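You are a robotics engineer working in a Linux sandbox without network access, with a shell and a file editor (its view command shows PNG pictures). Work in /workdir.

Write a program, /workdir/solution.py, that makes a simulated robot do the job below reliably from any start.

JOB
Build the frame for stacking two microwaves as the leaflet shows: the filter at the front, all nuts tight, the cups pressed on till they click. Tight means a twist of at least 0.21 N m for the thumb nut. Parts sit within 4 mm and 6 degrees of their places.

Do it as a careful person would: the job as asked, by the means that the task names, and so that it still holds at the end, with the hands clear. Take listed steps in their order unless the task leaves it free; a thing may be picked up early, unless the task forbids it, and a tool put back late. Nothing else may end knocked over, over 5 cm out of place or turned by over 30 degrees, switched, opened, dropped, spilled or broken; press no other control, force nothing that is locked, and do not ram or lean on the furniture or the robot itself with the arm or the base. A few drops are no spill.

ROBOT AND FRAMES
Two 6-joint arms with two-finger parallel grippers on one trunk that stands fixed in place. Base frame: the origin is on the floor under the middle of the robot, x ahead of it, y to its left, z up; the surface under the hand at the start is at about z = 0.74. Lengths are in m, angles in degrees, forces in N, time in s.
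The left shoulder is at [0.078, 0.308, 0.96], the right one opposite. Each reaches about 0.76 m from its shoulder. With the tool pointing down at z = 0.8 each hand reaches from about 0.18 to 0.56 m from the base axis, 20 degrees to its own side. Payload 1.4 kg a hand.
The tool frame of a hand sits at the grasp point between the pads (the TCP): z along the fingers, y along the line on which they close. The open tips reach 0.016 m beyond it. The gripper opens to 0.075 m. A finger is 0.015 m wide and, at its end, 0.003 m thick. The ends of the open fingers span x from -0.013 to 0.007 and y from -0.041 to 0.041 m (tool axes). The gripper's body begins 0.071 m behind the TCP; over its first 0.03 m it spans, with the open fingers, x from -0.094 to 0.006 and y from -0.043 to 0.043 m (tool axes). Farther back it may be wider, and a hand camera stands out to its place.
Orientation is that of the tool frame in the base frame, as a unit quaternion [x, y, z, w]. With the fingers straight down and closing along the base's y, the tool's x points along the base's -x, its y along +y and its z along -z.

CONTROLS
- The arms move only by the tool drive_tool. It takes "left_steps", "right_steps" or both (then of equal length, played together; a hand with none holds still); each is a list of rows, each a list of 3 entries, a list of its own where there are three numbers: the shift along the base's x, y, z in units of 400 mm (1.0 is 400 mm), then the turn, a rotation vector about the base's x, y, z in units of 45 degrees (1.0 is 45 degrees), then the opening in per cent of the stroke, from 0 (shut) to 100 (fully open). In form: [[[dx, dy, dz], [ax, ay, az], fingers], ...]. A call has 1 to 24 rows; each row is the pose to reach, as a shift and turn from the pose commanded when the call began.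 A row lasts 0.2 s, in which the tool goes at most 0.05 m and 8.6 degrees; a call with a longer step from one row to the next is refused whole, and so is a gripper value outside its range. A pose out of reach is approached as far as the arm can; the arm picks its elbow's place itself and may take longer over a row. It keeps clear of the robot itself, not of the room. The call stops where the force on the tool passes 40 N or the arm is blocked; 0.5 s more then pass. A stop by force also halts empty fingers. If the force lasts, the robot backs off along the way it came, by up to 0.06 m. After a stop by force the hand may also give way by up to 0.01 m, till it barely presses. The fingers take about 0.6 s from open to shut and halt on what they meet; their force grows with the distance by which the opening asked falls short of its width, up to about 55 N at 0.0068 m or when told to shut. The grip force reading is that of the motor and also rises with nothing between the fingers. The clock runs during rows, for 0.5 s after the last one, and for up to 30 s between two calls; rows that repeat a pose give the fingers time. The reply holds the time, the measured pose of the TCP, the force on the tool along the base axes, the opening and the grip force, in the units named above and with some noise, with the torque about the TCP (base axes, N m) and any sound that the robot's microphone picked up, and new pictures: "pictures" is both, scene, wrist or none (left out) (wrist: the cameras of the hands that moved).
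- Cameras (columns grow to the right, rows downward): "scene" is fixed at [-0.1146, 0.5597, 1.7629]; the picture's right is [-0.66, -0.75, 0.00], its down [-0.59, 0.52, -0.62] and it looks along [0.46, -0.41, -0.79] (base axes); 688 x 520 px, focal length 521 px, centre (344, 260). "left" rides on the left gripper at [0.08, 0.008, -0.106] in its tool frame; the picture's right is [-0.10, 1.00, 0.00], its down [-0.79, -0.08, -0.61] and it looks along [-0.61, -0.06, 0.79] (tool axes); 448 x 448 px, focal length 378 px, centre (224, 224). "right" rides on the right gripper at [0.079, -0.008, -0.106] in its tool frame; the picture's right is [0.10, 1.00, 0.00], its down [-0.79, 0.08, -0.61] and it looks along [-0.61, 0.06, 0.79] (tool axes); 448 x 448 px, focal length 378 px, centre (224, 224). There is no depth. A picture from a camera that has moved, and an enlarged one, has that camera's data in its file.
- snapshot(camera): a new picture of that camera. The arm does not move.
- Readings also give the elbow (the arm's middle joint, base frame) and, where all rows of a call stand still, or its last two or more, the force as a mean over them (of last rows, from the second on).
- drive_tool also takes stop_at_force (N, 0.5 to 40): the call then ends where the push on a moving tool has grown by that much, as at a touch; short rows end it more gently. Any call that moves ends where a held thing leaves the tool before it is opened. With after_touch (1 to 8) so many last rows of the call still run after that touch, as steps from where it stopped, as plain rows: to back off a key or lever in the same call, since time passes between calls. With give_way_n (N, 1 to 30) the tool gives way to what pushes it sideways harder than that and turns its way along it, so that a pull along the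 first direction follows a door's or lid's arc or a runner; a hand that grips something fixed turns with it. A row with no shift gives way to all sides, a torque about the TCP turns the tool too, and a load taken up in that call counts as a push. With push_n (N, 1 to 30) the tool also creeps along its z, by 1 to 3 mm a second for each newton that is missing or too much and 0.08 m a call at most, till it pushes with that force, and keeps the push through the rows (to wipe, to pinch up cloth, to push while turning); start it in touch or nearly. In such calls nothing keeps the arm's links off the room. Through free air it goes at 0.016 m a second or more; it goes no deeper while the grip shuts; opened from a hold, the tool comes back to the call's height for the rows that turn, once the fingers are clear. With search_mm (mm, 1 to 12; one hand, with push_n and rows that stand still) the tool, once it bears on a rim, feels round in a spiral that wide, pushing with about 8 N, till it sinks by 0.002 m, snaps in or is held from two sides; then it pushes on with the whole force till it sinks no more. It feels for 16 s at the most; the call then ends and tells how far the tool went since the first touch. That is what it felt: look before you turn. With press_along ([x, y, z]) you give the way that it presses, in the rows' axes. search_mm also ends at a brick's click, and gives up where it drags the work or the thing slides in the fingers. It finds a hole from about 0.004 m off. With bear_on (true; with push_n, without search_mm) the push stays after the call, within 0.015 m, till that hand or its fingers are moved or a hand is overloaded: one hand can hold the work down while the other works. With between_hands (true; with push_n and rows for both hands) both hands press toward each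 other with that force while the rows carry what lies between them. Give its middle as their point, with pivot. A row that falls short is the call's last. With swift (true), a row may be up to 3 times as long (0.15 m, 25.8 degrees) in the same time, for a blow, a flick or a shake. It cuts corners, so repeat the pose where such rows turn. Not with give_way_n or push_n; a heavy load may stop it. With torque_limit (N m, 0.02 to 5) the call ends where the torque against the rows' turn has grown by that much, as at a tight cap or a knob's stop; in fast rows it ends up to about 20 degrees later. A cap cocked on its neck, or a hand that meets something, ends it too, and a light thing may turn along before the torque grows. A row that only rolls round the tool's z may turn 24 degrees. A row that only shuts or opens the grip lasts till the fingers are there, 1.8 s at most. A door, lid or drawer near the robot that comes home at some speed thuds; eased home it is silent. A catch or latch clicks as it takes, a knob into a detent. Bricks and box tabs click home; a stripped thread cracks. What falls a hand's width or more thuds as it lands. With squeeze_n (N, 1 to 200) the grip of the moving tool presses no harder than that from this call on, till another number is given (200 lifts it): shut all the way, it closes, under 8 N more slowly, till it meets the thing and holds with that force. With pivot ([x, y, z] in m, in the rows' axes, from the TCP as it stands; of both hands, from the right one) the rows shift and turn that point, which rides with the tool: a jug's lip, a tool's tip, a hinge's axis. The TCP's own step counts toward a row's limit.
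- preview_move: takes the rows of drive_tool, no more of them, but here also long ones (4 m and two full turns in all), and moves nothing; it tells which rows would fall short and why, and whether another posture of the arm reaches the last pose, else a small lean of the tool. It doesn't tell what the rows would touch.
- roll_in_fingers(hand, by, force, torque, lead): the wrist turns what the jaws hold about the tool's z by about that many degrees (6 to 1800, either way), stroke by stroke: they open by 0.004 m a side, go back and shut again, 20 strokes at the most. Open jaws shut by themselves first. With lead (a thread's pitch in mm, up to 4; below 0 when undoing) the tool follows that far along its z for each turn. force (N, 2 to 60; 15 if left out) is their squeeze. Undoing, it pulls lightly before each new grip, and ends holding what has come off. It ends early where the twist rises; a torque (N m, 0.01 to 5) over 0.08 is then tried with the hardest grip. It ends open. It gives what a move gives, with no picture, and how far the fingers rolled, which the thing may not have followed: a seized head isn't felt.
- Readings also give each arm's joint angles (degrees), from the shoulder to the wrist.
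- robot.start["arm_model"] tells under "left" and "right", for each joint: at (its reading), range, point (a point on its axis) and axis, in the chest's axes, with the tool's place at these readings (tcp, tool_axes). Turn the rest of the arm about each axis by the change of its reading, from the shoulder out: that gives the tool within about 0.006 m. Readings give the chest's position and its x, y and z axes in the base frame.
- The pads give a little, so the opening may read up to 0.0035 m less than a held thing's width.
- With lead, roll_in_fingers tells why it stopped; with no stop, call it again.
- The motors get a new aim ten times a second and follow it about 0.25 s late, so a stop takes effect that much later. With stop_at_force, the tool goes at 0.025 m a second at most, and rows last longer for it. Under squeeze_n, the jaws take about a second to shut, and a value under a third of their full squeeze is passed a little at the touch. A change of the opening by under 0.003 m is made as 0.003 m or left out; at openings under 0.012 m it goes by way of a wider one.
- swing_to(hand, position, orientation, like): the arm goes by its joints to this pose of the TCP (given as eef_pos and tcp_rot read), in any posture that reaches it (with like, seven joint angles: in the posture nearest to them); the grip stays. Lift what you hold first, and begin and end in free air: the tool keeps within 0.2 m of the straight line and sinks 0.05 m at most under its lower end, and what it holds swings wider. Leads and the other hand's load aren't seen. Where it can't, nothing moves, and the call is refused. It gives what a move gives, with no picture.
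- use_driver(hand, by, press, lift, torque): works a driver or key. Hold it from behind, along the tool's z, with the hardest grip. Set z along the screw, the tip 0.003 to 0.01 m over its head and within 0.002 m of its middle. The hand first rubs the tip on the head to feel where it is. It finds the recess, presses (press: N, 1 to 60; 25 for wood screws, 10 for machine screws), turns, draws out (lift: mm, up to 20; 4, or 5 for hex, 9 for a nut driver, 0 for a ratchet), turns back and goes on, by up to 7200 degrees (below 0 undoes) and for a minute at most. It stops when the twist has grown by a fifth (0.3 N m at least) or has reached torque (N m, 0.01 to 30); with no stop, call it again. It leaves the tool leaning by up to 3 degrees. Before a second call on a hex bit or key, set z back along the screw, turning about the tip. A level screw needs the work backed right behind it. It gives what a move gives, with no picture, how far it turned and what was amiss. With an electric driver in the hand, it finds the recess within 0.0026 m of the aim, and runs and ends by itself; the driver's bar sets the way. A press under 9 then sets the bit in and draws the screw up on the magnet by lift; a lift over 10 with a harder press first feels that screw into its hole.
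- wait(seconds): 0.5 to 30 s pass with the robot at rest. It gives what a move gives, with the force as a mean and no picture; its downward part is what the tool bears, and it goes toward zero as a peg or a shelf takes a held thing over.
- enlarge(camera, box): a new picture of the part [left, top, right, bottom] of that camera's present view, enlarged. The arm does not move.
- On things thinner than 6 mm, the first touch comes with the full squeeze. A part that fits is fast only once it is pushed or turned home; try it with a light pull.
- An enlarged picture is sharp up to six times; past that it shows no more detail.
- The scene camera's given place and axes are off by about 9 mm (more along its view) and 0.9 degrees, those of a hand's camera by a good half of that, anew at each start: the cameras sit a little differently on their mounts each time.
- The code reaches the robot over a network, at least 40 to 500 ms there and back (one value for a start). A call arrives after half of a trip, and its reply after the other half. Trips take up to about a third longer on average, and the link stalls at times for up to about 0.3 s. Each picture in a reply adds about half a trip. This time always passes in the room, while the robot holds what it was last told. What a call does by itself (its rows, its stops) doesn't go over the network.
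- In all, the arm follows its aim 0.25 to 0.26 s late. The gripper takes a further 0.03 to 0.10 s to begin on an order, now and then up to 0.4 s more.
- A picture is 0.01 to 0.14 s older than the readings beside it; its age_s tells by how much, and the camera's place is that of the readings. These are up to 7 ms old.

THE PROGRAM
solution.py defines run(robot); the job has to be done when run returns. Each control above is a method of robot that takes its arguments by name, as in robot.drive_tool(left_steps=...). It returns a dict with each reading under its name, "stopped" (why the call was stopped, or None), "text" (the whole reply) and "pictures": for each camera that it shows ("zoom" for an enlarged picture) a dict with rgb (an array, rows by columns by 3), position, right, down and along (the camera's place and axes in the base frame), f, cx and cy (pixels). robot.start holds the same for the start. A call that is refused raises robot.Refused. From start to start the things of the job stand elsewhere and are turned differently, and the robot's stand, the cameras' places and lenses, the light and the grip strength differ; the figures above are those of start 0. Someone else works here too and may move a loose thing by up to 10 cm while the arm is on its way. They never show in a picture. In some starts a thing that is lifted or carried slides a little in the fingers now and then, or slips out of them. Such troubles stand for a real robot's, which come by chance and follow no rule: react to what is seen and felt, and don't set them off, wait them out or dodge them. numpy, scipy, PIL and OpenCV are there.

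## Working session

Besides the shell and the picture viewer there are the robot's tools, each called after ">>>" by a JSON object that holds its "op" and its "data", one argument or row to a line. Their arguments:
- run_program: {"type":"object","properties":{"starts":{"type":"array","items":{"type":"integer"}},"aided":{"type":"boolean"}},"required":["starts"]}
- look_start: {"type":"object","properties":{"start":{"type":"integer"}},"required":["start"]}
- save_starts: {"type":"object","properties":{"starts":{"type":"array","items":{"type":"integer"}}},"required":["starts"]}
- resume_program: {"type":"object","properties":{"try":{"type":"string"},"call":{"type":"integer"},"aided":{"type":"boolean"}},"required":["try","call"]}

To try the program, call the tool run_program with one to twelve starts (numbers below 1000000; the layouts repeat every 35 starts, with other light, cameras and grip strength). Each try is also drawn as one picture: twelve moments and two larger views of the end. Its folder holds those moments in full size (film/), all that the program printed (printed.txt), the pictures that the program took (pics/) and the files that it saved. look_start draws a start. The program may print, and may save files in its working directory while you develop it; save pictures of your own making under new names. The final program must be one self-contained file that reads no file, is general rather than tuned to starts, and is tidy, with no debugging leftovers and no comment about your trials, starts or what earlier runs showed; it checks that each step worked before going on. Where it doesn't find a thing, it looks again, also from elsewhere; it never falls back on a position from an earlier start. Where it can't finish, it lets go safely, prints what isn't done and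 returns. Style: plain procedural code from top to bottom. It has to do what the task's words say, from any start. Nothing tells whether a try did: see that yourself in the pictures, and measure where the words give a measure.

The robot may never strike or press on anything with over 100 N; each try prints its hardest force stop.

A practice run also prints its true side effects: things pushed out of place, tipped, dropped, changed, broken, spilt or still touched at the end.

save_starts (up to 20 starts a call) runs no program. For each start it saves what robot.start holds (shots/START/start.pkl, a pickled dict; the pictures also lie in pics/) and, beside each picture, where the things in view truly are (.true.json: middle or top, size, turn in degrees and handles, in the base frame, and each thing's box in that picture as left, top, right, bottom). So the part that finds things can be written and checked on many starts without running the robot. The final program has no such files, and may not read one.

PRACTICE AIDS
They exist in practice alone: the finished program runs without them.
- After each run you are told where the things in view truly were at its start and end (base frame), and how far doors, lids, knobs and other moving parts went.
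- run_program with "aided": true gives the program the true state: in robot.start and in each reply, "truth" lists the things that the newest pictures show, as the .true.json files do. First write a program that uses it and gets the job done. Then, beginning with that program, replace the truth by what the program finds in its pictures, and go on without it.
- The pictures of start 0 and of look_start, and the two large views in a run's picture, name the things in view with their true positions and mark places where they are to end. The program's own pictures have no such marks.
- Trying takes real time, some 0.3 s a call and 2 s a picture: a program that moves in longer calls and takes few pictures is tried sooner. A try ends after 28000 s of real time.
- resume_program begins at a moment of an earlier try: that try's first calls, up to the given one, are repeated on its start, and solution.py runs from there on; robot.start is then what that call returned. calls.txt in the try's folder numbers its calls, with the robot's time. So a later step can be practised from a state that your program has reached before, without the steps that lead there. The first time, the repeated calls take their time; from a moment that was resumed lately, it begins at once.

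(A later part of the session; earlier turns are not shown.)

```bash
cd /workdir; cat src/30_filter.py src/40_vision.py
```

```text
# ---------------------------------------------------------------- the filter

SIZE = 228
BODY = {}    # name: kind, parent, pose in the parent's frame, columns in the filter
ARM = {}     # hand: readings, command, error terms, what it holds
FILTER = {}  # covariance, free columns
ARM_TERMS = np.r_[[0.0] * 6, 0.045, 0.1, 0.3, 0.9, 0.16, -0.1, [0.0] * 6]
ARM_TERMS_SPREAD = np.r_[[2.5] * 6, 0.03, 0.06, 0.25, 0.4, 0.08, 0.08, [0.04] * 6]
POSTURE = ('q', 'rounding', 'swung')
WANDER = np.array([0.03, 0.03, 0.04, 0.05, 0.05, 0.07])


def put_body(name, kind, parent, pose, cov):
    """Enters a body, or enters it anew, knowing nothing of it but this."""
    columns = BODY[name]['columns'] if name in BODY else FILTER['free'].pop()
    BODY[name] = dict(kind=kind, parent=parent, pose=pose, columns=columns)
    FILTER['cov'][columns] = FILTER['cov'][:, columns] = 0
    FILTER['cov'][columns, columns] = cov


def forget(name):
    FILTER['free'].append(BODY.pop(name)['columns'])


def loosen(name, cov):
    columns = BODY[name]['columns']
    FILTER['cov'][columns, columns] += cov


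def weight_of(hand):
    held = ARM[hand]['held']
    return held and (SHAPE[BODY[held]['kind']]['mass'] * ARM[hand]['share'], BODY[held]['pose'][:3, 3])


def error_terms(hand, q):
    """How zero offsets, flex, backlash and wander add to the joint readings."""
    torques, each = weight_torques(hand, q, weight_of(hand)), np.eye(6)
    return np.c_[each, np.diag(torques)[:, 1:5], each[3] * math.tanh(torques[3] / 0.3), each[0] * ARM[hand]['swung'], each]


def joint_errors(hand, q):
    return error_terms(hand, q) @ ARM[hand]['terms']


def true_joints(hand):
    return ARM[hand]['q'] + joint_errors(hand, ARM[hand]['q'])


def true_frames(hand, q):
    return BODY[hand + ' base']['pose'] @ arm_frames(hand, q)


def locate(name):
    """A body's or hand's pose in the room, and its twist's derivative by the filter's state."""
    if name is None:
        return np.eye(4), np.zeros((6, SIZE))
    if name in SIDE:
        arm = ARM[name]
        terms = error_terms(name, arm['q'])
        frames = true_frames(name, arm['q'] + terms @ arm['terms'])
        slope = locate(name + ' base')[1]
        slope[:, arm['columns']] = joint_twists(name, frames) @ terms * DEG
        return frames[6] @ arm['rounding'], slope
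    pose, slope = locate(BODY[name]['parent'])
    pose = pose @ BODY[name]['pose']
    slope[:, BODY[name]['columns']] = adjoint(pose)
    return pose, slope


def where(name):
    if name is None or name in SIDE:
        return locate(name)[0]
    return where(BODY[name]['parent']) @ BODY[name]['pose']


def relative(name, frame):
    """A body's pose in another's frame, with the derivative of its twist in its own axes."""
    pose, slope = locate(name)
    base, base_slope = locate(frame)
    return inverse(base) @ pose, adjoint(inverse(pose)) @ (slope - base_slope)


def doubt(name, frame):
    slope = relative(name, frame)[1]
    return slope @ FILTER['cov'] @ slope.T


def correct(change):
    for body in BODY.values():
        body['pose'] = body['pose'] @ twist(change[body['columns']])
    for arm in ARM.values():
        arm['terms'] = arm['terms'] + change[arm['columns']]


def fuse(name, frame, measured, information, pull=0.0):
    """Takes in a measured pose of one body in another's frame."""
    pose, slope = relative(name, frame)
    cross = FILTER['cov'] @ slope.T
    gain = cross @ np.linalg.inv(np.eye(6) + 1.002 * information @ slope @ cross)
    cov = FILTER['cov'] - gain @ information @ cross.T
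    FILTER['cov'] = (cov + cov.T) / 2
    correct(gain @ (pull + information @ untwist(inverse(pose) @ measured)))


def adjust(prior, sightings):
    """Solves for the state from a prior (covariance, poses, arm terms) and all plate sightings at once."""
    cov, poses, terms = prior
    now = {hand: {key: arm[key] for key in POSTURE} for hand, arm in ARM.items()}
    for _ in range(3):
        normal, gradient, back = np.zeros((SIZE, SIZE)), np.zeros(SIZE), np.zeros(SIZE)
        for name, pose in poses.items():
            back[BODY[name]['columns']] = untwist(inverse(BODY[name]['pose']) @ pose)
        for hand, arm in ARM.items():
            back[arm['columns']] = terms[hand] - arm['terms']
        for hand, posture, fit in sightings:
            ARM[hand].update(posture)
            pose, slope = relative('plate', hand + ' camera')
            wander = slope[:, ARM[hand]['columns']][:, -6:] * WANDER
            slope[:, ARM[hand]['columns']][:, -6:] = 0
            blur = np.linalg.inv(np.eye(6) + fit['information'] @ wander @ wander.T)
            normal += slope.T @ blur @ fit['information'] @ slope
            gradient += slope.T @ blur @ (fit['pull'] + fit['information'] @ untwist(inverse(pose) @ fit['pose']))
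        blend = np.linalg.inv(np.eye(SIZE) + cov @ normal)
        correct(blend @ (cov @ gradient + back))
    FILTER['cov'] = (blend @ cov + cov @ blend.T) / 2
    for hand, posture in now.items():
        ARM[hand].update(posture)


def assume(name, frame, pose, cov):
    """Takes in that a body has about this pose in another's frame."""
    fuse(name, frame, pose, np.linalg.inv(cov))


def attach(name, parent):
    """Lets a body ride with another from now on."""
    pose, slope = relative(name, parent)
    step = np.eye(SIZE)
    step[BODY[name]['columns']] = slope
    FILTER['cov'] = step @ FILTER['cov'] @ step.T
    BODY[name].update(parent=parent, pose=pose)


def take_readings(reply):
    """Notes where the arms are; their wander is forgotten as the joints move on."""
    for hand, arm in ARM.items():
        q = np.array(reply[hand + '_joint angles'], float)[[0, 1, 3, 4, 5, 6]]
        read = shift(*reply[hand + '_eef_pos'])
        read[:3, :3] = Rotation.from_quat(reply[hand + '_tcp_rot']).as_matrix()
        travel = q - arm.get('q', q)
        keep = np.exp(-np.linalg.norm(travel) / 40 - 0.05 * (np.abs(travel).max() > 0.15))
        wander = slice(arm['columns'].stop - 6, arm['columns'].stop)
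        FILTER['cov'][wander] *= keep
        FILTER['cov'][:, wander] *= keep
        FILTER['cov'][wander, wander] += np.diag(WANDER ** 2 * (1 - keep ** 2))
        arm['terms'][-6:] *= keep
        arm.update(q=q, read=read, rounding=inverse(arm_frames(hand, q)[6]) @ read,
                   swung=float(np.clip(arm['swung'] + travel[0] / 0.14, -1, 1)),
                   opening=reply[hand + '_opening'], squeeze=reply[hand + '_gripper_force'],
                   force=np.array(reply[hand + '_contact_force'], float))


def camera_pose(picture):
    pose = shift(*picture['position'])
    axes = np.array([picture['right'], picture['down'], picture['along']], float).T
    pose[:3, :3] = Rotation.from_matrix(axes).as_matrix()
    return pose


def start_filter(start):
    for table in (BODY, ARM, FILTER):
        table.clear()
    count = len(ARM_TERMS)
    FILTER.update(cov=np.zeros((SIZE, SIZE)), free=[slice(i - 6, i) for i in range(SIZE, 2 * count, -6)])
    for hand, columns in zip(SIDE, (slice(0, count), slice(count, 2 * count))):
        FILTER['cov'][columns, columns] = np.diag(ARM_TERMS_SPREAD ** 2)
        ARM[hand] = dict(columns=columns, terms=ARM_TERMS.copy(), held=None, share=1.0, swung=0.0, grip=100.0)
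        foot = shift(0.06, 0.3 * SIDE[hand], 0.96)
        to_foot = adjoint(foot)
        put_body(hand + ' base', None, None, foot @ turn(1, -0.9) @ inverse(foot),
                 to_foot @ spread(3, 3, 5, 0.5, 0.4, 0.3) @ to_foot.T)
    take_readings(start)
    for hand, arm in ARM.items():
        mount = inverse(arm['read']) @ camera_pose(start['pictures'][hand])
        put_body(hand + ' camera', None, hand, mount, spread(3, 3, 7, 0.6, 0.6, 0.6))
        arm.update(command=arm['read'], mount=mount, synced=False, lag=FRICTION.copy(), way=np.zeros(6))


# ---------------------------------------------------------------- fitting edges to pictures

def opponent(rgb):
    red, green, blue = np.moveaxis(rgb.astype(np.float32), 2, 0)
    return np.dstack([(red + green + blue) / 3, (red - blue) * 0.6, (red + blue - 2 * green) * 0.35])


def make_view(picture, camera):
    """Edges are found in the picture's tones, but placed in linear light, where blur does not shift them."""
    rgb = picture['rgb']
    return dict(camera=camera, rgb=rgb, f=picture['f'], centre=np.array([picture['cx'], picture['cy']]),
                size=np.array(rgb.shape[1::-1]), tones=opponent(rgb), light=opponent(((rgb + 14.0) / 269) ** 2.4))


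def project(view, points):
    """Pixels of points given in the camera's frame."""
    return points[..., :2] / np.maximum(points[..., 2:], MM) * view['f'] + view['centre']


def in_picture(view, points, border=4):
    pixels = project(view, points)
    return (points[..., 2] > 0.02) & np.all((pixels > border) & (pixels < view['size'] - border), axis=-1)


def hidden(eye, points, solids, slack=0.0):
    """Which points have a solid between them and the eye, more than the slack before them."""
    planes, starts = bundle(solids)
    near = planes[:, :3] @ eye + planes[:, 3]
    far = points @ planes[:, :3].T + planes[:, 3]
    cut = near / (near - far + 1e-12)
    enter = np.maximum.reduceat(np.where(near > 0, np.where(far > 0, 2, cut), -1), starts, axis=1)
    leave = np.minimum.reduceat(np.where((near <= 0) & (far > 0), cut, 1), starts, axis=1)
    before = 1 - slack / np.linalg.norm(points - eye, axis=1, keepdims=True)
    return np.any((enter > 0) & (enter < np.minimum(leave, before)), axis=1)


def in_sight(view, points, name=None):
    """Which points of the room nothing known hides from the camera, the named body apart."""
    eye = where(view['camera'])[:3, 3]
    columns = BODY[view['camera']]['columns']
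    grow = MM + math.sqrt(FILTER['cov'][columns, columns][0, 0])
    robot = ROBOT_SOLIDS + arm_solids('left', grow) + arm_solids('right', grow)
    seen = ~hidden(eye, points, robot)
    others = [planes for other in things() if other != name for planes in body_solids(other)]
    return seen & ~hidden(eye, points, others, 4 * MM) if others else seen


def edge_samples(view, name, pose, spacing):
    """Visible points on a body's edges, with tangents and edge numbers; pose is in the camera's frame."""
    form = SHAPE[BODY[name]['kind']]
    eye = inverse(pose)[:3, 3]
    points, tangents, groups = [form['points']], [form['tangents']], [form['groups']]
    for number, (x, y, low, high, radius) in enumerate(form['rounds']):
        distance = math.hypot(eye[0] - x, eye[1] - y)
        heights = np.arange(low + 0.5 * MM, high, 0.7 * MM)
        for side in (0, 1) if distance > radius * 1.2 else ():
            angle = math.atan2(eye[1] - y, eye[0] - x) + (2 * side - 1) * math.acos(radius / distance)
            points.append(block([x + radius * math.cos(angle)], [y + radius * math.sin(angle)], heights))
            tangents.append(np.tile((0, 0, 1.0), (len(heights), 1)))
            groups.append(np.full(len(heights), 500 + 2 * number + side))
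    points, tangents, groups = np.vstack(points), np.vstack(tangents), np.concatenate(groups)
    keep = np.flatnonzero(in_picture(view, moved(pose, points)))
    if len(keep) > 1:
        steps = np.linalg.norm(np.diff(project(view, moved(pose, points[keep])), axis=0), axis=1)
        walked = np.cumsum(np.where(np.diff(keep) == 1, np.minimum(steps, spacing), 0))
        keep = keep[1:][np.diff(walked // spacing, prepend=0) > 0]
    keep = keep[~hidden(eye, points[keep], [placed(planes, np.eye(4), -0.3 * MM) for planes in form['solids']])]
    keep = keep[in_sight(view, moved(where(view['camera']) @ pose, points[keep]), name)]
    return points[keep], tangents[keep], groups[keep]


def edge_geometry(view, pose, points, tangents):
    """Pixels, their edge normals, and how the pixels move along those with the body's twist and scale."""
    seen = moved(pose, points)
    pixels = project(view, seen)
    along = project(view, moved(pose, points + tangents * 1e-4)) - pixels
    normals = np.c_[along[:, 1], -along[:, 0]] / (np.linalg.norm(along, axis=1, keepdims=True) + 1e-12)
    rate = np.c_[normals, -np.sum(normals * seen[:, :2], axis=1) / seen[:, 2]] * view['f'] / seen[:, 2:]
    rate = rate @ pose[:3, :3]
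    return pixels, normals, np.c_[rate, np.cross(points, rate), np.sum(rate * points, axis=1)]


def nearest_edges(view, pixels, normals, reach):
    """How far along each normal the picture's edge lies, and how strong it is."""
    offsets = np.arange(-reach - 3, reach + 4)
    along = np.c_[-normals[:, 1], normals[:, 0]]
    grid = (pixels[:, None, None] - 0.5 + normals[:, None, None] * offsets[:, None]
            + along[:, None, None] * np.array([-1.5, -0.5, 0.5, 1.5])[:, None, None])
    grid = grid.reshape(len(pixels), -1, 2).astype(np.float32)
    strips = cv2.remap(view['light'], grid, None, cv2.INTER_LINEAR, borderMode=cv2.BORDER_REPLICATE)
    strips = strips.reshape(len(pixels), 4, len(offsets), 3).mean(axis=1)
    slopes = np.linalg.norm(gaussian_filter1d(strips, 0.8, axis=1, order=1), axis=2)
    before, middle, after = slopes[:, 2:-4], slopes[:, 3:-3], slopes[:, 4:-2]
    peaks = middle * (middle >= before) * (middle >= after) * 112 / strips[:, 3:-3, 0] ** 0.583
    best = np.argmax(peaks / (peaks + 4) * np.exp(-0.5 * (offsets[3:-3] / (0.7 * reach)) ** 2), axis=1)
    a, b, c = (values[np.arange(len(best)), best] for values in (before, middle, after))
    fine = np.clip(0.5 * (a - c) / np.minimum(a - 2 * b + c, -1e-6), -0.6, 0.6)
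    return best - reach + fine, peaks[np.arange(len(best)), best]


def edge_map(view):
    """For twelve directions of the normal and each pixel, the nearest edge pixel of that direction."""
    if 'edges' not in view:
        smooth = cv2.GaussianBlur(view['tones'], (0, 0), 1.0)
        dx, dy = cv2.Sobel(smooth, cv2.CV_32F, 1, 0), cv2.Sobel(smooth, cv2.CV_32F, 0, 1)
        edges = cv2.Canny(dx.astype(np.int16), dy.astype(np.int16), 12, 22, L2gradient=True) > 0
        angle = np.arctan2(2 * (dx * dy).sum(axis=2), (dx * dx - dy * dy).sum(axis=2)) / 2 / math.pi * 12
        maps = []
        for direction in range(12):
            own = edges & (np.abs((angle - direction + 6) % 12 - 6) < 1.1)
            labels = cv2.distanceTransformWithLabels(np.uint8(~own), cv2.DIST_L2, 3, labelType=cv2.DIST_LABEL_PIXEL)[1]
            maps.append(np.float32(np.vstack([(-999, -999), np.argwhere(own)[:, ::-1] + 0.5]))[labels])
        view.update(edges=np.array(maps), contours=np.uint8(edges))
    return view['edges']


def search_edges(view, name, pose, cov):
    """A few good poses within a covariance of this one: many random starts are drawn to the nearest edges."""
    points, tangents, groups = edge_samples(view, name, pose, 4)
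    if len(points) < 12:
        return []
    pick = np.argsort(RANDOM.random(len(points)) * np.sqrt(np.bincount(groups)[groups]))[:120]
    points = points[pick]
    _, normals, rates = edge_geometry(view, pose, points, tangents[pick])
    rates = rates[:, :6]
    width = math.sqrt(np.trace(rates.T @ rates @ cov) / len(points))
    if width < 0.7:
        return []
    direction = np.round(np.arctan2(normals[:, 1], normals[:, 0]) / math.pi * 12).astype(int) % 12
    outer = (rates[:, :, None] * rates[:, None, :]).reshape(-1, 36)
    prior = np.linalg.inv(cov)
    count = int(np.clip(60 * width, 80, 1200))
    twists = RANDOM.normal(size=(count, 6)) @ np.linalg.cholesky(cov).T * 1.2
    scales = 2 * max(width / 2, 1) ** RANDOM.random((count, 1))
    for step in range(13):
        turned = pose[:3, :3] @ Rotation.from_rotvec(twists[:, 3:]).as_matrix()
        seen = points @ turned.transpose(0, 2, 1) + moved(pose, twists[:, :3])[:, None]
        pixels = project(view, seen)
        column, row = np.moveaxis(np.clip(pixels, 0, view['size'] - 1).astype(int), 2, 0)
        gaps = edge_map(view)[direction, row, column] - pixels
        squares = np.sum(gaps ** 2, axis=2)
        scores = np.mean(1 / (1 + squares / (2.5 if step > 7 else 6)), axis=1)
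        order = np.argsort(0.003 * np.sum((twists @ prior) * twists, axis=1) - scores)
        if step == 12:
            break
        weights = 0.3 / scales ** 2 / (1 + squares / scales ** 2) ** 2
        normal = (weights @ outer).reshape(-1, 6, 6) + 2 * prior
        gradient = (weights * np.sum(gaps * normals, axis=2)) @ rates - twists @ prior * (step > 3)
        twists = twists + np.linalg.solve(normal, gradient[:, :, None])[:, :, 0]
        scales = np.maximum(scales * 0.7, 1.5)
        if step in (3, 5, 7):
            twists, scales = twists[order[:len(order) // 3 + 8]], scales[order[:len(order) // 3 + 8]]
    best = []
    for six in twists[order]:
        if all(np.abs(rates @ (six - other)).max() > 2.5 for other in best):
            best.append(six)
    return [pose @ twist(six) for six in best[:3]]


def fit_edges(view, name, pose, expected, cov):
    """Refines a pose in the camera's frame; gives it with the picture's information and its support."""
    prior = np.linalg.inv(cov)
    size = SHAPE[BODY[name]['kind']]['size']
    points, tangents, groups = edge_samples(view, name, pose, 4)
    if len(points) < 12:
        return None
    member = groups[:, None] == np.unique(groups)
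    unsure = np.where(np.unique(groups) >= 500, 0.4 * MM, 0.1 * MM)
    for reach, tolerance in ((4, 1.5), (3, 1.0), (2, 0.7)):
        pixels, normals, rates = edge_geometry(view, pose, points, tangents)
        gaps, strength = nearest_edges(view, pixels, normals, reach)
        bias = 0.2 ** 2 + (unsure * view['f'] / np.linalg.norm(moved(pose, points), axis=1).mean()) ** 2
        offset = untwist(inverse(expected) @ pose)
        step = np.zeros(6)
        for _ in range(3):
            left = gaps - rates[:, :6] @ step
            weights = (strength > 1.2) / (0.25 ** 2 + (1.5 / (strength + 1e-3)) ** 2) / (1 + (left / tolerance) ** 2) ** 2
            table = np.c_[rates, gaps]
            shared = (member * weights[:, None]).T @ table
            normal = (table.T * weights) @ table - (shared.T / (1 / bias + weights @ member)) @ shared
            normal -= np.outer(normal[:, 6], normal[6]) / (normal[6, 6] + (size / (0.3 * MM)) ** 2)
            information, pull = normal[:6, :6], normal[:6, 7] + normal[:6, :6] @ offset
            step = np.linalg.solve(information + prior, pull) - offset
        pose = pose @ twist(step)
    left = gaps - rates[:, :6] @ step
    good = (strength > 1.5) & (np.abs(left) < 0.8 + member @ np.sqrt(bias))
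    blur = np.linalg.inv(np.eye(6) + information @ spread(0.08, 0.08, 0.08, *[0.15 * MM / size / DEG] * 3))
    offset = offset + step
    return dict(pose=pose, information=blur @ information, pull=blur @ (pull - information @ offset),
                support=good.mean(), count=len(good),
                surprise=math.sqrt(offset @ prior @ offset),
                dbg=(pixels + normals * gaps[:, None], good, points, groups, left, strength, normals))  #dbg


def match(view, name, guesses=(), around=None):
    """Fits a body where it is expected, or else around each of some guesses at its pose in the room."""
    camera = where(view['camera'])
    expected = inverse(camera) @ where(name)
    cov = doubt(name, view['camera']) + spread(0.05, 0.05, 0.05, 0.02, 0.02, 0.02)
    starts = []
    for pose in [inverse(camera) @ guess for guess in guesses] or [expected]:
        starts += [pose] + search_edges(view, name, pose, around if guesses else cov)
    fits = [fit_edges(view, name, pose, expected, cov) for pose in starts]
    return max(filter(None, fits), key=lambda fit: fit['support'] - 0.002 * fit['surprise'] ** 2, default=None)


def sight(view, name, guesses=(), around=None, support=0.5):
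    """Measures a body in a picture: True if it is found, False if not, None if it is out of view."""
    fit = match(view, name, guesses, around)
    found = fit and bool(fit['support'] >= support and fit['surprise'] < 6)
    dbg_sight(view, name, fit, found)  #dbg
    if found:
        fuse(name, view['camera'], fit['pose'], fit['information'], fit['pull'])
    return found


def colour_mask(view, colour):
    """Where the picture shows a colour, with the holes in coloured things filled."""
    if colour not in view:
        red, green, blue = np.moveaxis(cv2.GaussianBlur(view['rgb'].astype(np.float32), (0, 0), 0.8) + 4, 2, 0)
        masks = dict(red=(red > 2.1 * green) & (red > 2.1 * blue) & (green < 1.35 * blue) & (red > 50),
                     blue=(blue > 1.45 * red) & (blue > 1.2 * green) & (blue > 24),
                     orange=(red > 0.97 * green) & (green > 1.44 * blue) & (red > 50),
                     black=np.maximum(red, np.maximum(green, blue)) < max(62, 0.48 * np.median(red[:len(red) // 3])))
        mask = cv2.morphologyEx(np.uint8(masks[colour]), cv2.MORPH_CLOSE, np.ones((5, 5), np.uint8))
        if colour != 'black':
            cv2.drawContours(mask, cv2.findContours(mask, cv2.RETR_EXTERNAL, cv2.CHAIN_APPROX_SIMPLE)[0], -1, 1, -1)
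        view[colour] = np.float32(mask)
    return view[colour]


def on_level(view, pixels, height):
    """The points of a level plane that some pixels show."""
    camera = where(view['camera'])
    pixels = np.atleast_2d(pixels)
    rays = np.c_[(pixels - view['centre']) / view['f'], np.ones(len(pixels))] @ camera[:3, :3].T
    return camera[:3, 3] + rays * (height - camera[2, 3]) / np.minimum(rays[:, 2:], -1e-3)
```

```bash
cd /workdir; cat src/45_discover.py src/50_motion.py
```

```text
# ---------------------------------------------------------------- finding the small parts by their colour

COLOUR = {'pillar': 'blue', 'nut': 'orange', 'cup': 'black', 'stop': 'red'}
# The ways in which each kind can rest on a level top, the usual one first.
PANEL_RESTS = [shift(z=0.032), shift(z=0.0015) @ turn(0, 90)]
RESTS = {
    'pillar': [shift(z=0.025), shift(z=0.02) @ turn(0, 90)],
    'nut': [shift(z=0.00725), shift(z=0.00725) @ turn(0, 180), shift(z=0.0145) @ turn(0, 90)],
    'cup': [shift(z=0.009), shift(z=0.02) @ turn(0, 90)],
    'stop': [shift(z=0.0245), shift(z=0.007) @ turn(1, 90), shift(z=0.018) @ turn(0, 90), shift(z=0.0245) @ turn(0, 180)],
    'rail': [shift(z=0.025), shift(z=0.005)], 'short vent': PANEL_RESTS, 'long vent': PANEL_RESTS, 'filter': PANEL_RESTS,
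}
COMPASS = ring(0, 0, 0, 1, 16)[:-1, :2]


def new_name(kind):
    return next('%s %d' % (kind, number) for number in range(1, 99) if '%s %d' % (kind, number) not in BODY)


def carried(poses, points):
    """The points as each of several poses places them."""
    return points @ poses[:, :3, :3].transpose(0, 2, 1) + poses[:, None, :3, 3]


def outlines(view, kind, poses):
    """For poses in the camera's frame: the pixel of the part's middle, and the steps from it to its outline."""
    pixels = project(view, carried(poses, SHAPE[kind]['corners']))
    rims = np.take_along_axis(pixels, np.argmax(pixels @ COMPASS.T, axis=1)[:, :, None], axis=1)
    middles = project(view, poses[:, None, :3, 3])
    return middles, np.concatenate([rims, (rims + np.roll(rims, 1, axis=1)) / 2], axis=1) - middles


def sample(image, pixels):
    return cv2.remap(image, np.float32(pixels - 0.5), None, cv2.INTER_LINEAR, borderMode=cv2.BORDER_REPLICATE)


def colour_share(view, name, pose, rings=(0.45, 0.8)):
    """How much of a part at this pose in the room shows its colour, and how much of it is in sight."""
    kind, camera = BODY[name]['kind'], where(view['camera'])
    local = inverse(camera) @ pose
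    middles, steps = outlines(view, kind, local[None])
    pixels = np.concatenate([middles + steps * share for share in rings], axis=1)
    points = np.c_[(pixels[0] - view['centre']) / view['f'], np.ones(pixels.shape[1])] * local[2, 3]
    seen = in_picture(view, points) & in_sight(view, moved(camera, points), name)
    return sample(colour_mask(view, COLOUR[kind]), pixels)[0][seen].sum() / max(seen.sum(), 1), seen.mean()


def rest_guesses(view, kind, pixels):
    """For each way of resting, the pose on the table whose outline best fits the colour round some pixels."""
    mask = cv2.GaussianBlur(colour_mask(view, COLOUR[kind]), (0, 0), 1.5)
    back, level, guesses = inverse(where(view['camera'])), TABLE + 0.004, []
    for rest in RESTS[kind]:
        places = on_level(view, pixels[RANDOM.integers(len(pixels), size=300)], level + rest[2, 3])
        tries = np.c_[places[:, :2], RANDOM.normal((level, 0, 0, 0), (0, 0.02, 0.02, 9), (300, 4))]
        for scatter in (1, 0.6, 0.35, 0.2):
            poses = np.tile(np.eye(4), (len(tries), 1, 1))
            poses[:, :3, :3] = Rotation.from_euler('ZYX', tries[:, :2:-1]).as_matrix()
            poses[:, :3, 3] = tries[:, :3]
            middles, steps = outlines(view, kind, back @ poses @ rest)
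            scores = sum(weight * sample(mask, middles + steps * share).mean(axis=1)
                         for share, weight in ((0.5, 0.3), (0.88, 0.7), (1.14, -0.6)))
            scores -= np.sum((tries[:, 3:5] / 0.9) ** 2, axis=1) + ((tries[:, 2] - level) / 0.05) ** 2
            order = np.argsort(-scores)
            tries = np.repeat(tries[order[:10]], 15, axis=0)
            tries[np.arange(150) % 15 > 0] += RANDOM.normal(0, (0.004, 0.004, 0.003, 0.1, 0.1, 0.3), (140, 6)) * scatter
        guesses.append((scores[order[0]] + 0.08 * (not guesses), poses[order[0]] @ rest))
    return sorted(guesses, key=lambda guess: -guess[0])


def enter_part(view, kind, pixels):
    """Fits a new part of this kind round some pixels, and enters it if it is borne out."""
    name, guesses, fits = new_name(kind), rest_guesses(view, kind, pixels), []
    for score, pose in guesses:
        if score > max(0.8 if kind == 'cup' else 0.55, guesses[0][0] - 0.2):
            put_body(name, kind, None, pose, spread(5, 5, 5, 8, 8, 8))
            fit = match(view, name, [pose], spread(1.5, 1.5, 1.5, 5, 5, 5))
            if fit:
                fits.append((fit['support'] + score, pose, fit))
    if fits:
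        _, pose, fit = max(fits, key=lambda entry: entry[0])
        put_body(name, kind, None, pose, spread(5, 5, 5, 8, 8, 8))
        pose = where(view['camera']) @ fit['pose']
        share, seen = colour_share(view, name, pose)
        beside = colour_share(view, name, pose, (1.2, 1.35))[0]
        found = fit['support'] > 0.6 and share > 0.8 and seen > 0.7 and beside < (0.25 if kind == 'cup' else 0.45)
        dbg_sight(view, name, dict(fit, note='new %s share %.2f seen %.2f beside %.2f' % (['%.2f' % g[0] for g in guesses], share, seen, beside)), found)  #dbg
        if found:
            fuse(name, view['camera'], fit['pose'], fit['information'], fit['pull'])
            return
    if name in BODY:
        forget(name)


def loose(kind):
    return [name for name, body in BODY.items() if body['kind'] == kind and body['parent'] is None]


def review(view, kinds=COLOUR):
    """Brings the loose small parts up to date: measures them, forgets those that are gone, enters new ones."""
    eye = where(view['camera'])[:3, 3]
    for kind in kinds:
        for name in loose(kind):
            if colour_share(view, name, where(name))[1] > 0.6:
                sight(view, name, support=0.45)
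                if colour_share(view, name, where(name))[0] < 0.7:
                    forget(name)
        pixels = np.argwhere(colour_mask(view, COLOUR[kind])[2::4, 2::4])[:, ::-1] * 4 + 2.5
        points = on_level(view, pixels, TABLE + 0.012)
        keep = (np.abs(points - (0.47, 0, TABLE)) < (0.37, 0.85, 1)).all(axis=1) & (np.linalg.norm(points - eye, axis=1) < 0.6)
        if kind == 'stop':
            keep &= (np.abs(moved(inverse(where('plate')), points)[:, :2] - (-0.09, 0)) > (0.036, 0.086)).any(axis=1)
        for _ in range(6):
            keep[keep] = in_sight(view, points[keep])
            if keep.sum() < 8 or not FILTER['free']:
                break
            gaps = np.linalg.norm(points[keep][::keep.sum() // 200 + 1, None] - points, axis=2)
            near = gaps[np.argmax((keep & (gaps < 0.015)).sum(axis=1) - 0.3 * (keep & (gaps < 0.05)).sum(axis=1))]
            if (keep & (near < 0.02)).sum() >= 6:
                enter_part(view, kind, pixels[keep & (near < 0.02)])
            keep &= near > 0.025


# ---------------------------------------------------------------- finding the rails and panels by their edges

def evidence_in(view):
    """What a view tells for and against edges, by direction and pixel, with its straight lines and dark places."""
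    grid = np.dstack(np.meshgrid(*map(np.arange, view['size']))) + np.float32(0.5)
    near = 1 / (1 + np.sum((edge_map(view) - grid) ** 2, axis=3, dtype=np.float32) / 6)
    coarse = grid[4::8, 4::8]
    clear = in_sight(view, on_level(view, coarse.reshape(-1, 2), TABLE + 0.04)).reshape(coarse.shape[:2])
    clear = cv2.erode(cv2.resize(np.float32(clear), view['size']), np.ones((7, 7)), borderValue=0)
    lines = cv2.HoughLinesP(view['contours'] * np.uint8(clear), 1, DEG / 2, 35, minLineLength=45, maxLineGap=4)
    return dict(edges=np.float16([(layer - cv2.blur(layer, (31, 31)) - 0.12) * clear for layer in near]),
                dark=(colour_mask(view, 'black') - 0.5) * clear, pose=where(view['camera']),
                lines=[[on_level(view, ends.reshape(2, 2) + 0.5, level) for level in (0, 1e-3)]
                       for ends in (lines if lines is not None else ())],
                **{key: view[key] for key in ('f', 'centre', 'size')})


def long_scores(seen, kind, rest, poses):
    """How well one view's evidence bears out a long part at each of some places."""
    form = SHAPE[kind]
    heights = moved(rest, form['points'])[:, 2]
    odds = np.random.default_rng(0).random(len(heights)) * np.bincount(form['groups'])[form['groups']] ** 0.4
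    pick = np.argsort(odds + 99 * (heights < heights.min() + MM / 2))[:200]
    local = inverse(seen['pose']) @ poses @ rest
    pixels = project(seen, carried(local, form['points'][pick]))
    steps = project(seen, carried(local, form['points'][pick] + form['tangents'][pick] * MM)) - pixels
    direction = np.round(np.arctan2(-steps[..., 0], steps[..., 1]) / math.pi * 12).astype(int) % 12
    column, row = np.moveaxis(np.clip(pixels, 0, seen['size'] - 1).astype(int), 2, 0)
    scores = seen['edges'][direction, row, column].mean(axis=1, dtype=float)
    if kind == 'filter':
        inside = project(seen, carried(local, block(np.linspace(-0.21, 0.21, 30), (0,), (-0.005, 0.018))))
        column, row = np.moveaxis(np.clip(inside, 0, seen['size'] - 1).astype(int), 2, 0)
        scores += 0.4 * seen['dark'][row, column].mean(axis=1)
    return scores


def long_guess(evidence, kind, rest, near, reach):
    """The best place for a long part within a reach (along, across, degrees) of a place, with its score."""
    corners = moved(rest, SHAPE[kind]['corners'][:8])
    offsets = block(np.arange(-0.6, 0.6, 0.008) * SHAPE[kind]['size'], np.unique(corners[:, 1]), (corners[:, 2].max(),))
    places = [np.zeros((0, 4, 4))]
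    for seen in evidence:
        poses = [np.zeros((0, 4, 4))]
        for low, high in seen['lines']:
            a, b = low + (high - low) * (TABLE + offsets[0, 2]) / 1e-3
            for flip in (0, 180):
                line = shift(*(a + b) / 2) @ turn(2, math.atan2(b[1] - a[1], b[0] - a[0]) / DEG + flip)
                if angle_between(line, near) < reach[2]:
                    centres = moved(line, -offsets)
                    centres = centres[(np.abs(moved(inverse(near), centres)[:, :2]) < reach[:2]).all(axis=1)]
                    poses.append(np.tile(line, (len(centres), 1, 1)))
                    poses[-1][:, :3, 3] = centres
        poses = np.concatenate(poses)
        places.append(poses[np.argsort(-long_scores(seen, kind, rest, poses))[:150]])
    places = np.concatenate(places)
    for scatter in (1, 0.7, 0.4, 0.3) if len(places) else ():
        scores = sum(long_scores(seen, kind, rest, places) for seen in evidence)
        best = places[np.argsort(-scores)[:20]]
        places = np.array([pose @ twist(RANDOM.normal(0, (0.003, 0.002, 0.001, 0, 0, 0.012)) * scatter * (i > 0))
                           for pose in best for i in range(15)])
    return (scores.max(), best[0] @ rest) if len(places) else (0.0, None)


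# ---------------------------------------------------------------- moving the arms

FRICTION = np.outer((-1, 1), (0.3, 0.6, 0.5, 0.35, 0.35, 0.3))  # by how much each joint trails, either way
STIFFNESS = np.array([80, 80, 80, 10, 10, 10]) * DEG
LEVER = np.array([0.5, 0.5, 0.4, 0.28, 0.22, 0.15]) * DEG


class Setback(Exception):
    """A step did not work out."""


def call(robot, control, **arguments):
    reply = getattr(robot, control)(**arguments)
    if 'left_eef_pos' in reply:
        take_readings(reply)
    dbg_call(control, arguments, reply)  #dbg
    return reply


def snapshot(robot, camera):
    """A picture with fresh readings, taken at rest."""
    call(robot, 'wait', seconds=0.5)
    return make_view(call(robot, 'snapshot', camera=camera)['pictures'][camera], camera + ' camera')


def enlarged(robot, view, point, radius):
    """A new, sharper picture of the part of a view that lies within a radius of a point of the room."""
    seen = moved(inverse(where(view['camera'])), point)
    half = int(np.clip(radius * view['f'] / max(seen[2], MM), 40, view['size'].min() / 2))
    left, top = (int(value) for value in np.clip(project(view, seen) - half, 0, view['size'] - 2 * half))
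    reply = call(robot, 'enlarge', camera=view['camera'].split()[0], box=[left, top, left + 2 * half, top + 2 * half])
    return make_view(reply['pictures']['zoom'], view['camera'])


def send(robot, poses, hold=0, **options):
    """Plays commanded tool poses, given for one hand or both, with each hand's present grip."""
    poses = {hand: list(path) + [path[-1]] * hold for hand, path in poses.items()}
    for first in range(0, len(next(iter(poses.values()))), 24):
        steps = {}
        for hand, path in poses.items():
            arm, before = ARM[hand], ARM[hand]['command']
            steps[hand + '_steps'] = [[((pose[:3, 3] - before[:3, 3]) / 0.4).tolist(),
                                       (untwist(pose @ inverse(before))[3:] / (45 * DEG)).tolist(), arm['grip']]
                                      for pose in path[first:first + 24]]
            arm['command'] = path[first:first + 24][-1]
        reply = call(robot, 'drive_tool', pictures='none', **steps, **options)
        if reply['stopped'] or 'out of reach' in reply['text'] or 'push_n' in options:
            for hand in poses:
                ARM[hand].update(command=ARM[hand]['read'], synced=False)
            break
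    return reply


def synchronise(robot, hand):
    """Makes the commanded pose known again after a stop; the tool must be in free air."""
    arm = ARM[hand]
    if not arm['synced']:
        pose = arm['command']
        call(robot, 'swing_to', hand=hand, position=pose[:3, 3].tolist(),
             orientation=Rotation.from_matrix(pose[:3, :3]).as_quat().tolist())
        arm['synced'] = True


def solve(hand, tool):
    """True joint angles for a tool pose in the room, or None."""
    return arm_joints(hand, inverse(BODY[hand + ' base']['pose']) @ tool)


def as_read(hand, q):
    return q - joint_errors(hand, q - ARM[hand]['terms'][:6])


def joint_room(hand, q):
    """Degrees left to the nearest joint limit."""
    if q is None:
        return -99.0
    q = q - ARM[hand]['terms'][:6]
    return min((q - LOW).min(), (HIGH - q).min())


def fixtures(hand, ignore=(), floor=0.04):
    """The solids that a hand must keep clear of; the floor stands for all that may lie on the table unseen."""
    solids = [placed(TABLE_SOLID, shift(z=floor)), placed(LEAFLET_SOLID, where('plate'))] + ROBOT_SOLIDS
    for name in things():
        if name not in ignore and BODY[name]['parent'] != hand:
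            solids += body_solids(name)
    return solids


def obstacles(hand):
    return bundle(fixtures(hand) + arm_solids(OTHER[hand]))


def tool_balls(opening, load=None):
    """Balls that fill the gripper, and the load (kind, pose in the tool frame) if there is one."""
    finger = FINGER_BALLS + (0, opening / 2, 0, 0)
    racks = [(x, s * (opening / 2 + 0.015), -0.066, 0.012) for x in (-0.085, -0.05, -0.012) for s in (1, -1)]
    balls = [finger, finger * (1, -1, 1, 1), racks, TOOL_BALLS]
    if load:
        own = SHAPE[load[0]]['balls']
        balls.append(np.c_[moved(load[1], own[:, :3]), own[:, 3]])
    return np.vstack(balls)


def load_of(hand):
    held = ARM[hand]['held']
    return held and (BODY[held]['kind'], BODY[held]['pose'])


def gap(scene, centres, radii):
    planes, starts = scene
    depths = np.maximum.reduceat(planes[:, :3] @ centres.T + planes[:, 3:], starts, axis=0)
    return (depths.min(axis=0) - radii).min()


def clearance(hand, q, scene, balls):
    frames = true_frames(hand, q)
    parts = [(frames[6], balls), (frames[2], LINK_BALLS[2]), (frames[3], LINK_BALLS[3])]
    return gap(scene, np.vstack([moved(frame, own[:, :3]) for frame, own in parts]),
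               np.concatenate([own[:, 3] for _, own in parts]))


def travel(a, b):
    """Roughly how far some part of the arm goes between two postures, in metres."""
    return np.linalg.norm((b - a) * LEVER)


def plan(hand, goal, margin=0.025):
    """Postures by way of which the arm gets to the goal with room to spare, or None."""
    scene, balls = obstacles(hand), tool_balls(ARM[hand]['opening'], load_of(hand))
    start = true_joints(hand)
    ends = [(q, clearance(hand, q, scene, balls) - MM) for q in (start, goal)]

    def free(a, b):
        for share in RANDOM.permutation(np.linspace(0, 1, int(travel(a, b) / 0.015) + 2)):
            q = a + (b - a) * share
            if clearance(hand, q, scene, balls) < min([margin] + [room + 0.1 * travel(q, end) for end, room in ends]):
                return False
        return True

    if free(start, goal):
        return [goal]
    for scatter in (6, 12, 20, 35):
        ways = []
        for _ in range(60):
            offset = (RANDOM.normal(size=6) * (0.5, 0.7, 0.7, 1, 0.5, 0.5) - (0, 0.7, 0.3, 0, 0, 0)) * scatter
            shares = RANDOM.uniform(0, 1, 1) if RANDOM.random() < 0.4 else RANDOM.uniform(0, 0.2, 2) * (1, -1) + (0, 1)
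            ways.append([start] + [np.clip(start + (goal - start) * share + offset, LOW + 5, HIGH - 5)
                                   for share in shares] + [goal])
        for way in sorted(ways, key=lambda way: sum(map(travel, way[:-1], way[1:]))):
            if all(map(free, way[:-1], way[1:])):
                return way[1:]
    return None


def rows_to(hand, before, after, pace):
    """Commanded poses from one commanded posture to another, at a share of the top speed."""
    count = 1
    while True:
        poses = [arm_frames(hand, before + (after - before) * i / count)[6] for i in range(count + 1)]
        worst = max(max(np.linalg.norm(a[:3, 3] - b[:3, 3]) / 0.048, angle_between(a, b) / 8.3)
                    for a, b in zip(poses[:-1], poses[1:])) / pace
        if worst <= 1:
            return poses[1:]
        count = int(math.ceil(count * worst))


def sag(hand, q):
    """What has to be added to the joints' commands to bear the load."""
    return (weight_torques(hand, q) - weight_torques(hand, q, weight_of(hand))) / STIFFNESS


def commands(hand, postures, pace):
    """Commanded poses that lead the arm through true postures, ahead of it by what its joints trail."""
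    arm = ARM[hand]
    postures = [as_read(hand, q) for q in [solve(hand, where(hand))] + postures]
    before, poses = arm_joints(hand, arm['command']), []
    ahead, turned = before - postures[0] - sag(hand, postures[0]), postures[0]
    for q in postures[1:]:
        moving = np.abs(q - turned) * LEVER > 0.15 * MM
        arm['way'] = np.where(moving, np.sign(q - turned), arm['way'] * (len(poses) > 0))
        ahead = np.where(moving, arm['lag'][(arm['way'] > 0) * 1, range(6)], ahead)
        turned = np.where(moving, q, turned)
        after = np.clip(q + ahead + sag(hand, q), LOW, HIGH)
        poses += rows_to(hand, before, after, pace)
        before = after
    return poses


def go(robot, hand, q, pace=1.0):
    way = plan(hand, q)
    if way:
        synchronise(robot, hand)
        send(robot, {hand: commands(hand, way, pace)}, 1)
    return bool(way)


def line(hand, goal, step):
    """True postures along the straight way to a tool pose."""
    start = where(hand)
    count = int(max(np.linalg.norm(goal[:3, 3] - start[:3, 3]), angle_between(start, goal) * 0.004) / step) + 1
    postures = [solve(hand, between(start, goal, (i + 1) / count)) for i in range(count)]
    if min(joint_room(hand, q) for q in postures) < -2:
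        raise Setback('a pose is out of reach')
    return postures


def glide(robot, hand, goal, step=0.02, hold=1, **options):
    return send(robot, {hand: commands(hand, line(hand, goal, step), 1.0)}, hold, **options)


def miss(hand, goal, points):
    """How far some points of the tool are from where the goal has them."""
    return moved(where(hand), points) - moved(goal, points)


def nudge(robot, hand, steps, hold=1, **options):
    """Moves the command by some shifts, each counted from where it is now."""
    return send(robot, {hand: [shift(*step) @ ARM[hand]['command'] for step in steps]}, hold, **options)


def hover(robot, hand, goal, points, near, tries=6):
    """Brings some points of the tool over their goals, coming down anew each time so that friction acts alike."""
    arm = ARM[hand]
    centre = moved(goal, np.mean(points, axis=0))
    for _ in range(tries):
        off = miss(hand, goal, points)
        dbg_hover(hand, goal, off)  #dbg
        if np.linalg.norm(off * (1, 1, 0.3), axis=1).max() < near and angle_between(where(hand), goal) < 1.5:
            return True
        error = untwist(shift(*-centre) @ where(hand) @ inverse(goal) @ shift(*centre))
        gain = 0.9 if np.abs(off).max() > 5 * MM else np.array([0.65, 0.65, 0.45, 0.5, 0.5, 0.5])
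        aim = shift(*centre) @ twist(-gain * error) @ shift(*-centre) @ arm['command']
        heights = (10, 15, 15, 12, 9, 6, 4, 2, 0)
        send(robot, {hand: [between(arm['command'], shift(z=0.005) @ aim, 0.5)] + [shift(z=z * MM) @ aim for z in heights]}, 1)
    return False


def relax(robot, hand):
    """Takes the push out of an arm that touches something."""
    arm = ARM[hand]
    send(robot, {hand: [between(arm['command'], arm['read'], share) for share in (0.33, 0.67, 1)]}, 1)


def set_grip(robot, hand, opening, hold=3, **options):
    ARM[hand]['grip'] = float(np.clip(opening / 0.075 * 100, 0, 100))
    return send(robot, {hand: [ARM[hand]['command']]}, hold, **options)


def viewing_pose(hand, target, distance, attitude):
    """The tool pose with this attitude that shows the target above the fingers in the picture."""
    ray = np.array([0, -0.2, 1]) / math.hypot(0.2, 1)
    offset = moved(attitude @ BODY[hand + ' camera']['pose'], ray * distance)
    return shift(*(np.array(target) - offset)) @ attitude


def look(robot, hand, target, distance, yaw, tilt, side=0.0, name=None):
    """A picture of a point, from the reachable place with a clear view that is most like the one asked for."""
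    scene, balls = obstacles(hand), tool_balls(ARM[hand]['opening'], load_of(hand))
    screens = ROBOT_SOLIDS + arm_solids(OTHER[hand]) + [
        planes for other in things() if other not in (name, ARM[hand]['held']) for planes in body_solids(other)]
    changes = block(range(-120, 121, 15), range(-48, 49, 8), (0, -0.15, 0.15, 0.3, 0.6, 1.0))
    for more_yaw, more_tilt, farther in changes[np.argsort(np.sum((changes / (30, 12, 0.15)) ** 2, axis=1))]:
        tool = viewing_pose(hand, target, distance * (1 + farther), pointing(yaw + more_yaw, tilt + more_tilt, side))
        q = solve(hand, tool)
        if joint_room(hand, q) < 4 or clearance(hand, q, scene, balls) < 0.025:
            continue
        eye = (tool @ BODY[hand + ' camera']['pose'])[:3, 3]
        if not hidden(eye, np.array([target], float), screens, 0.025)[0] and go(robot, hand, q):
            return snapshot(robot, hand)
    return None
```

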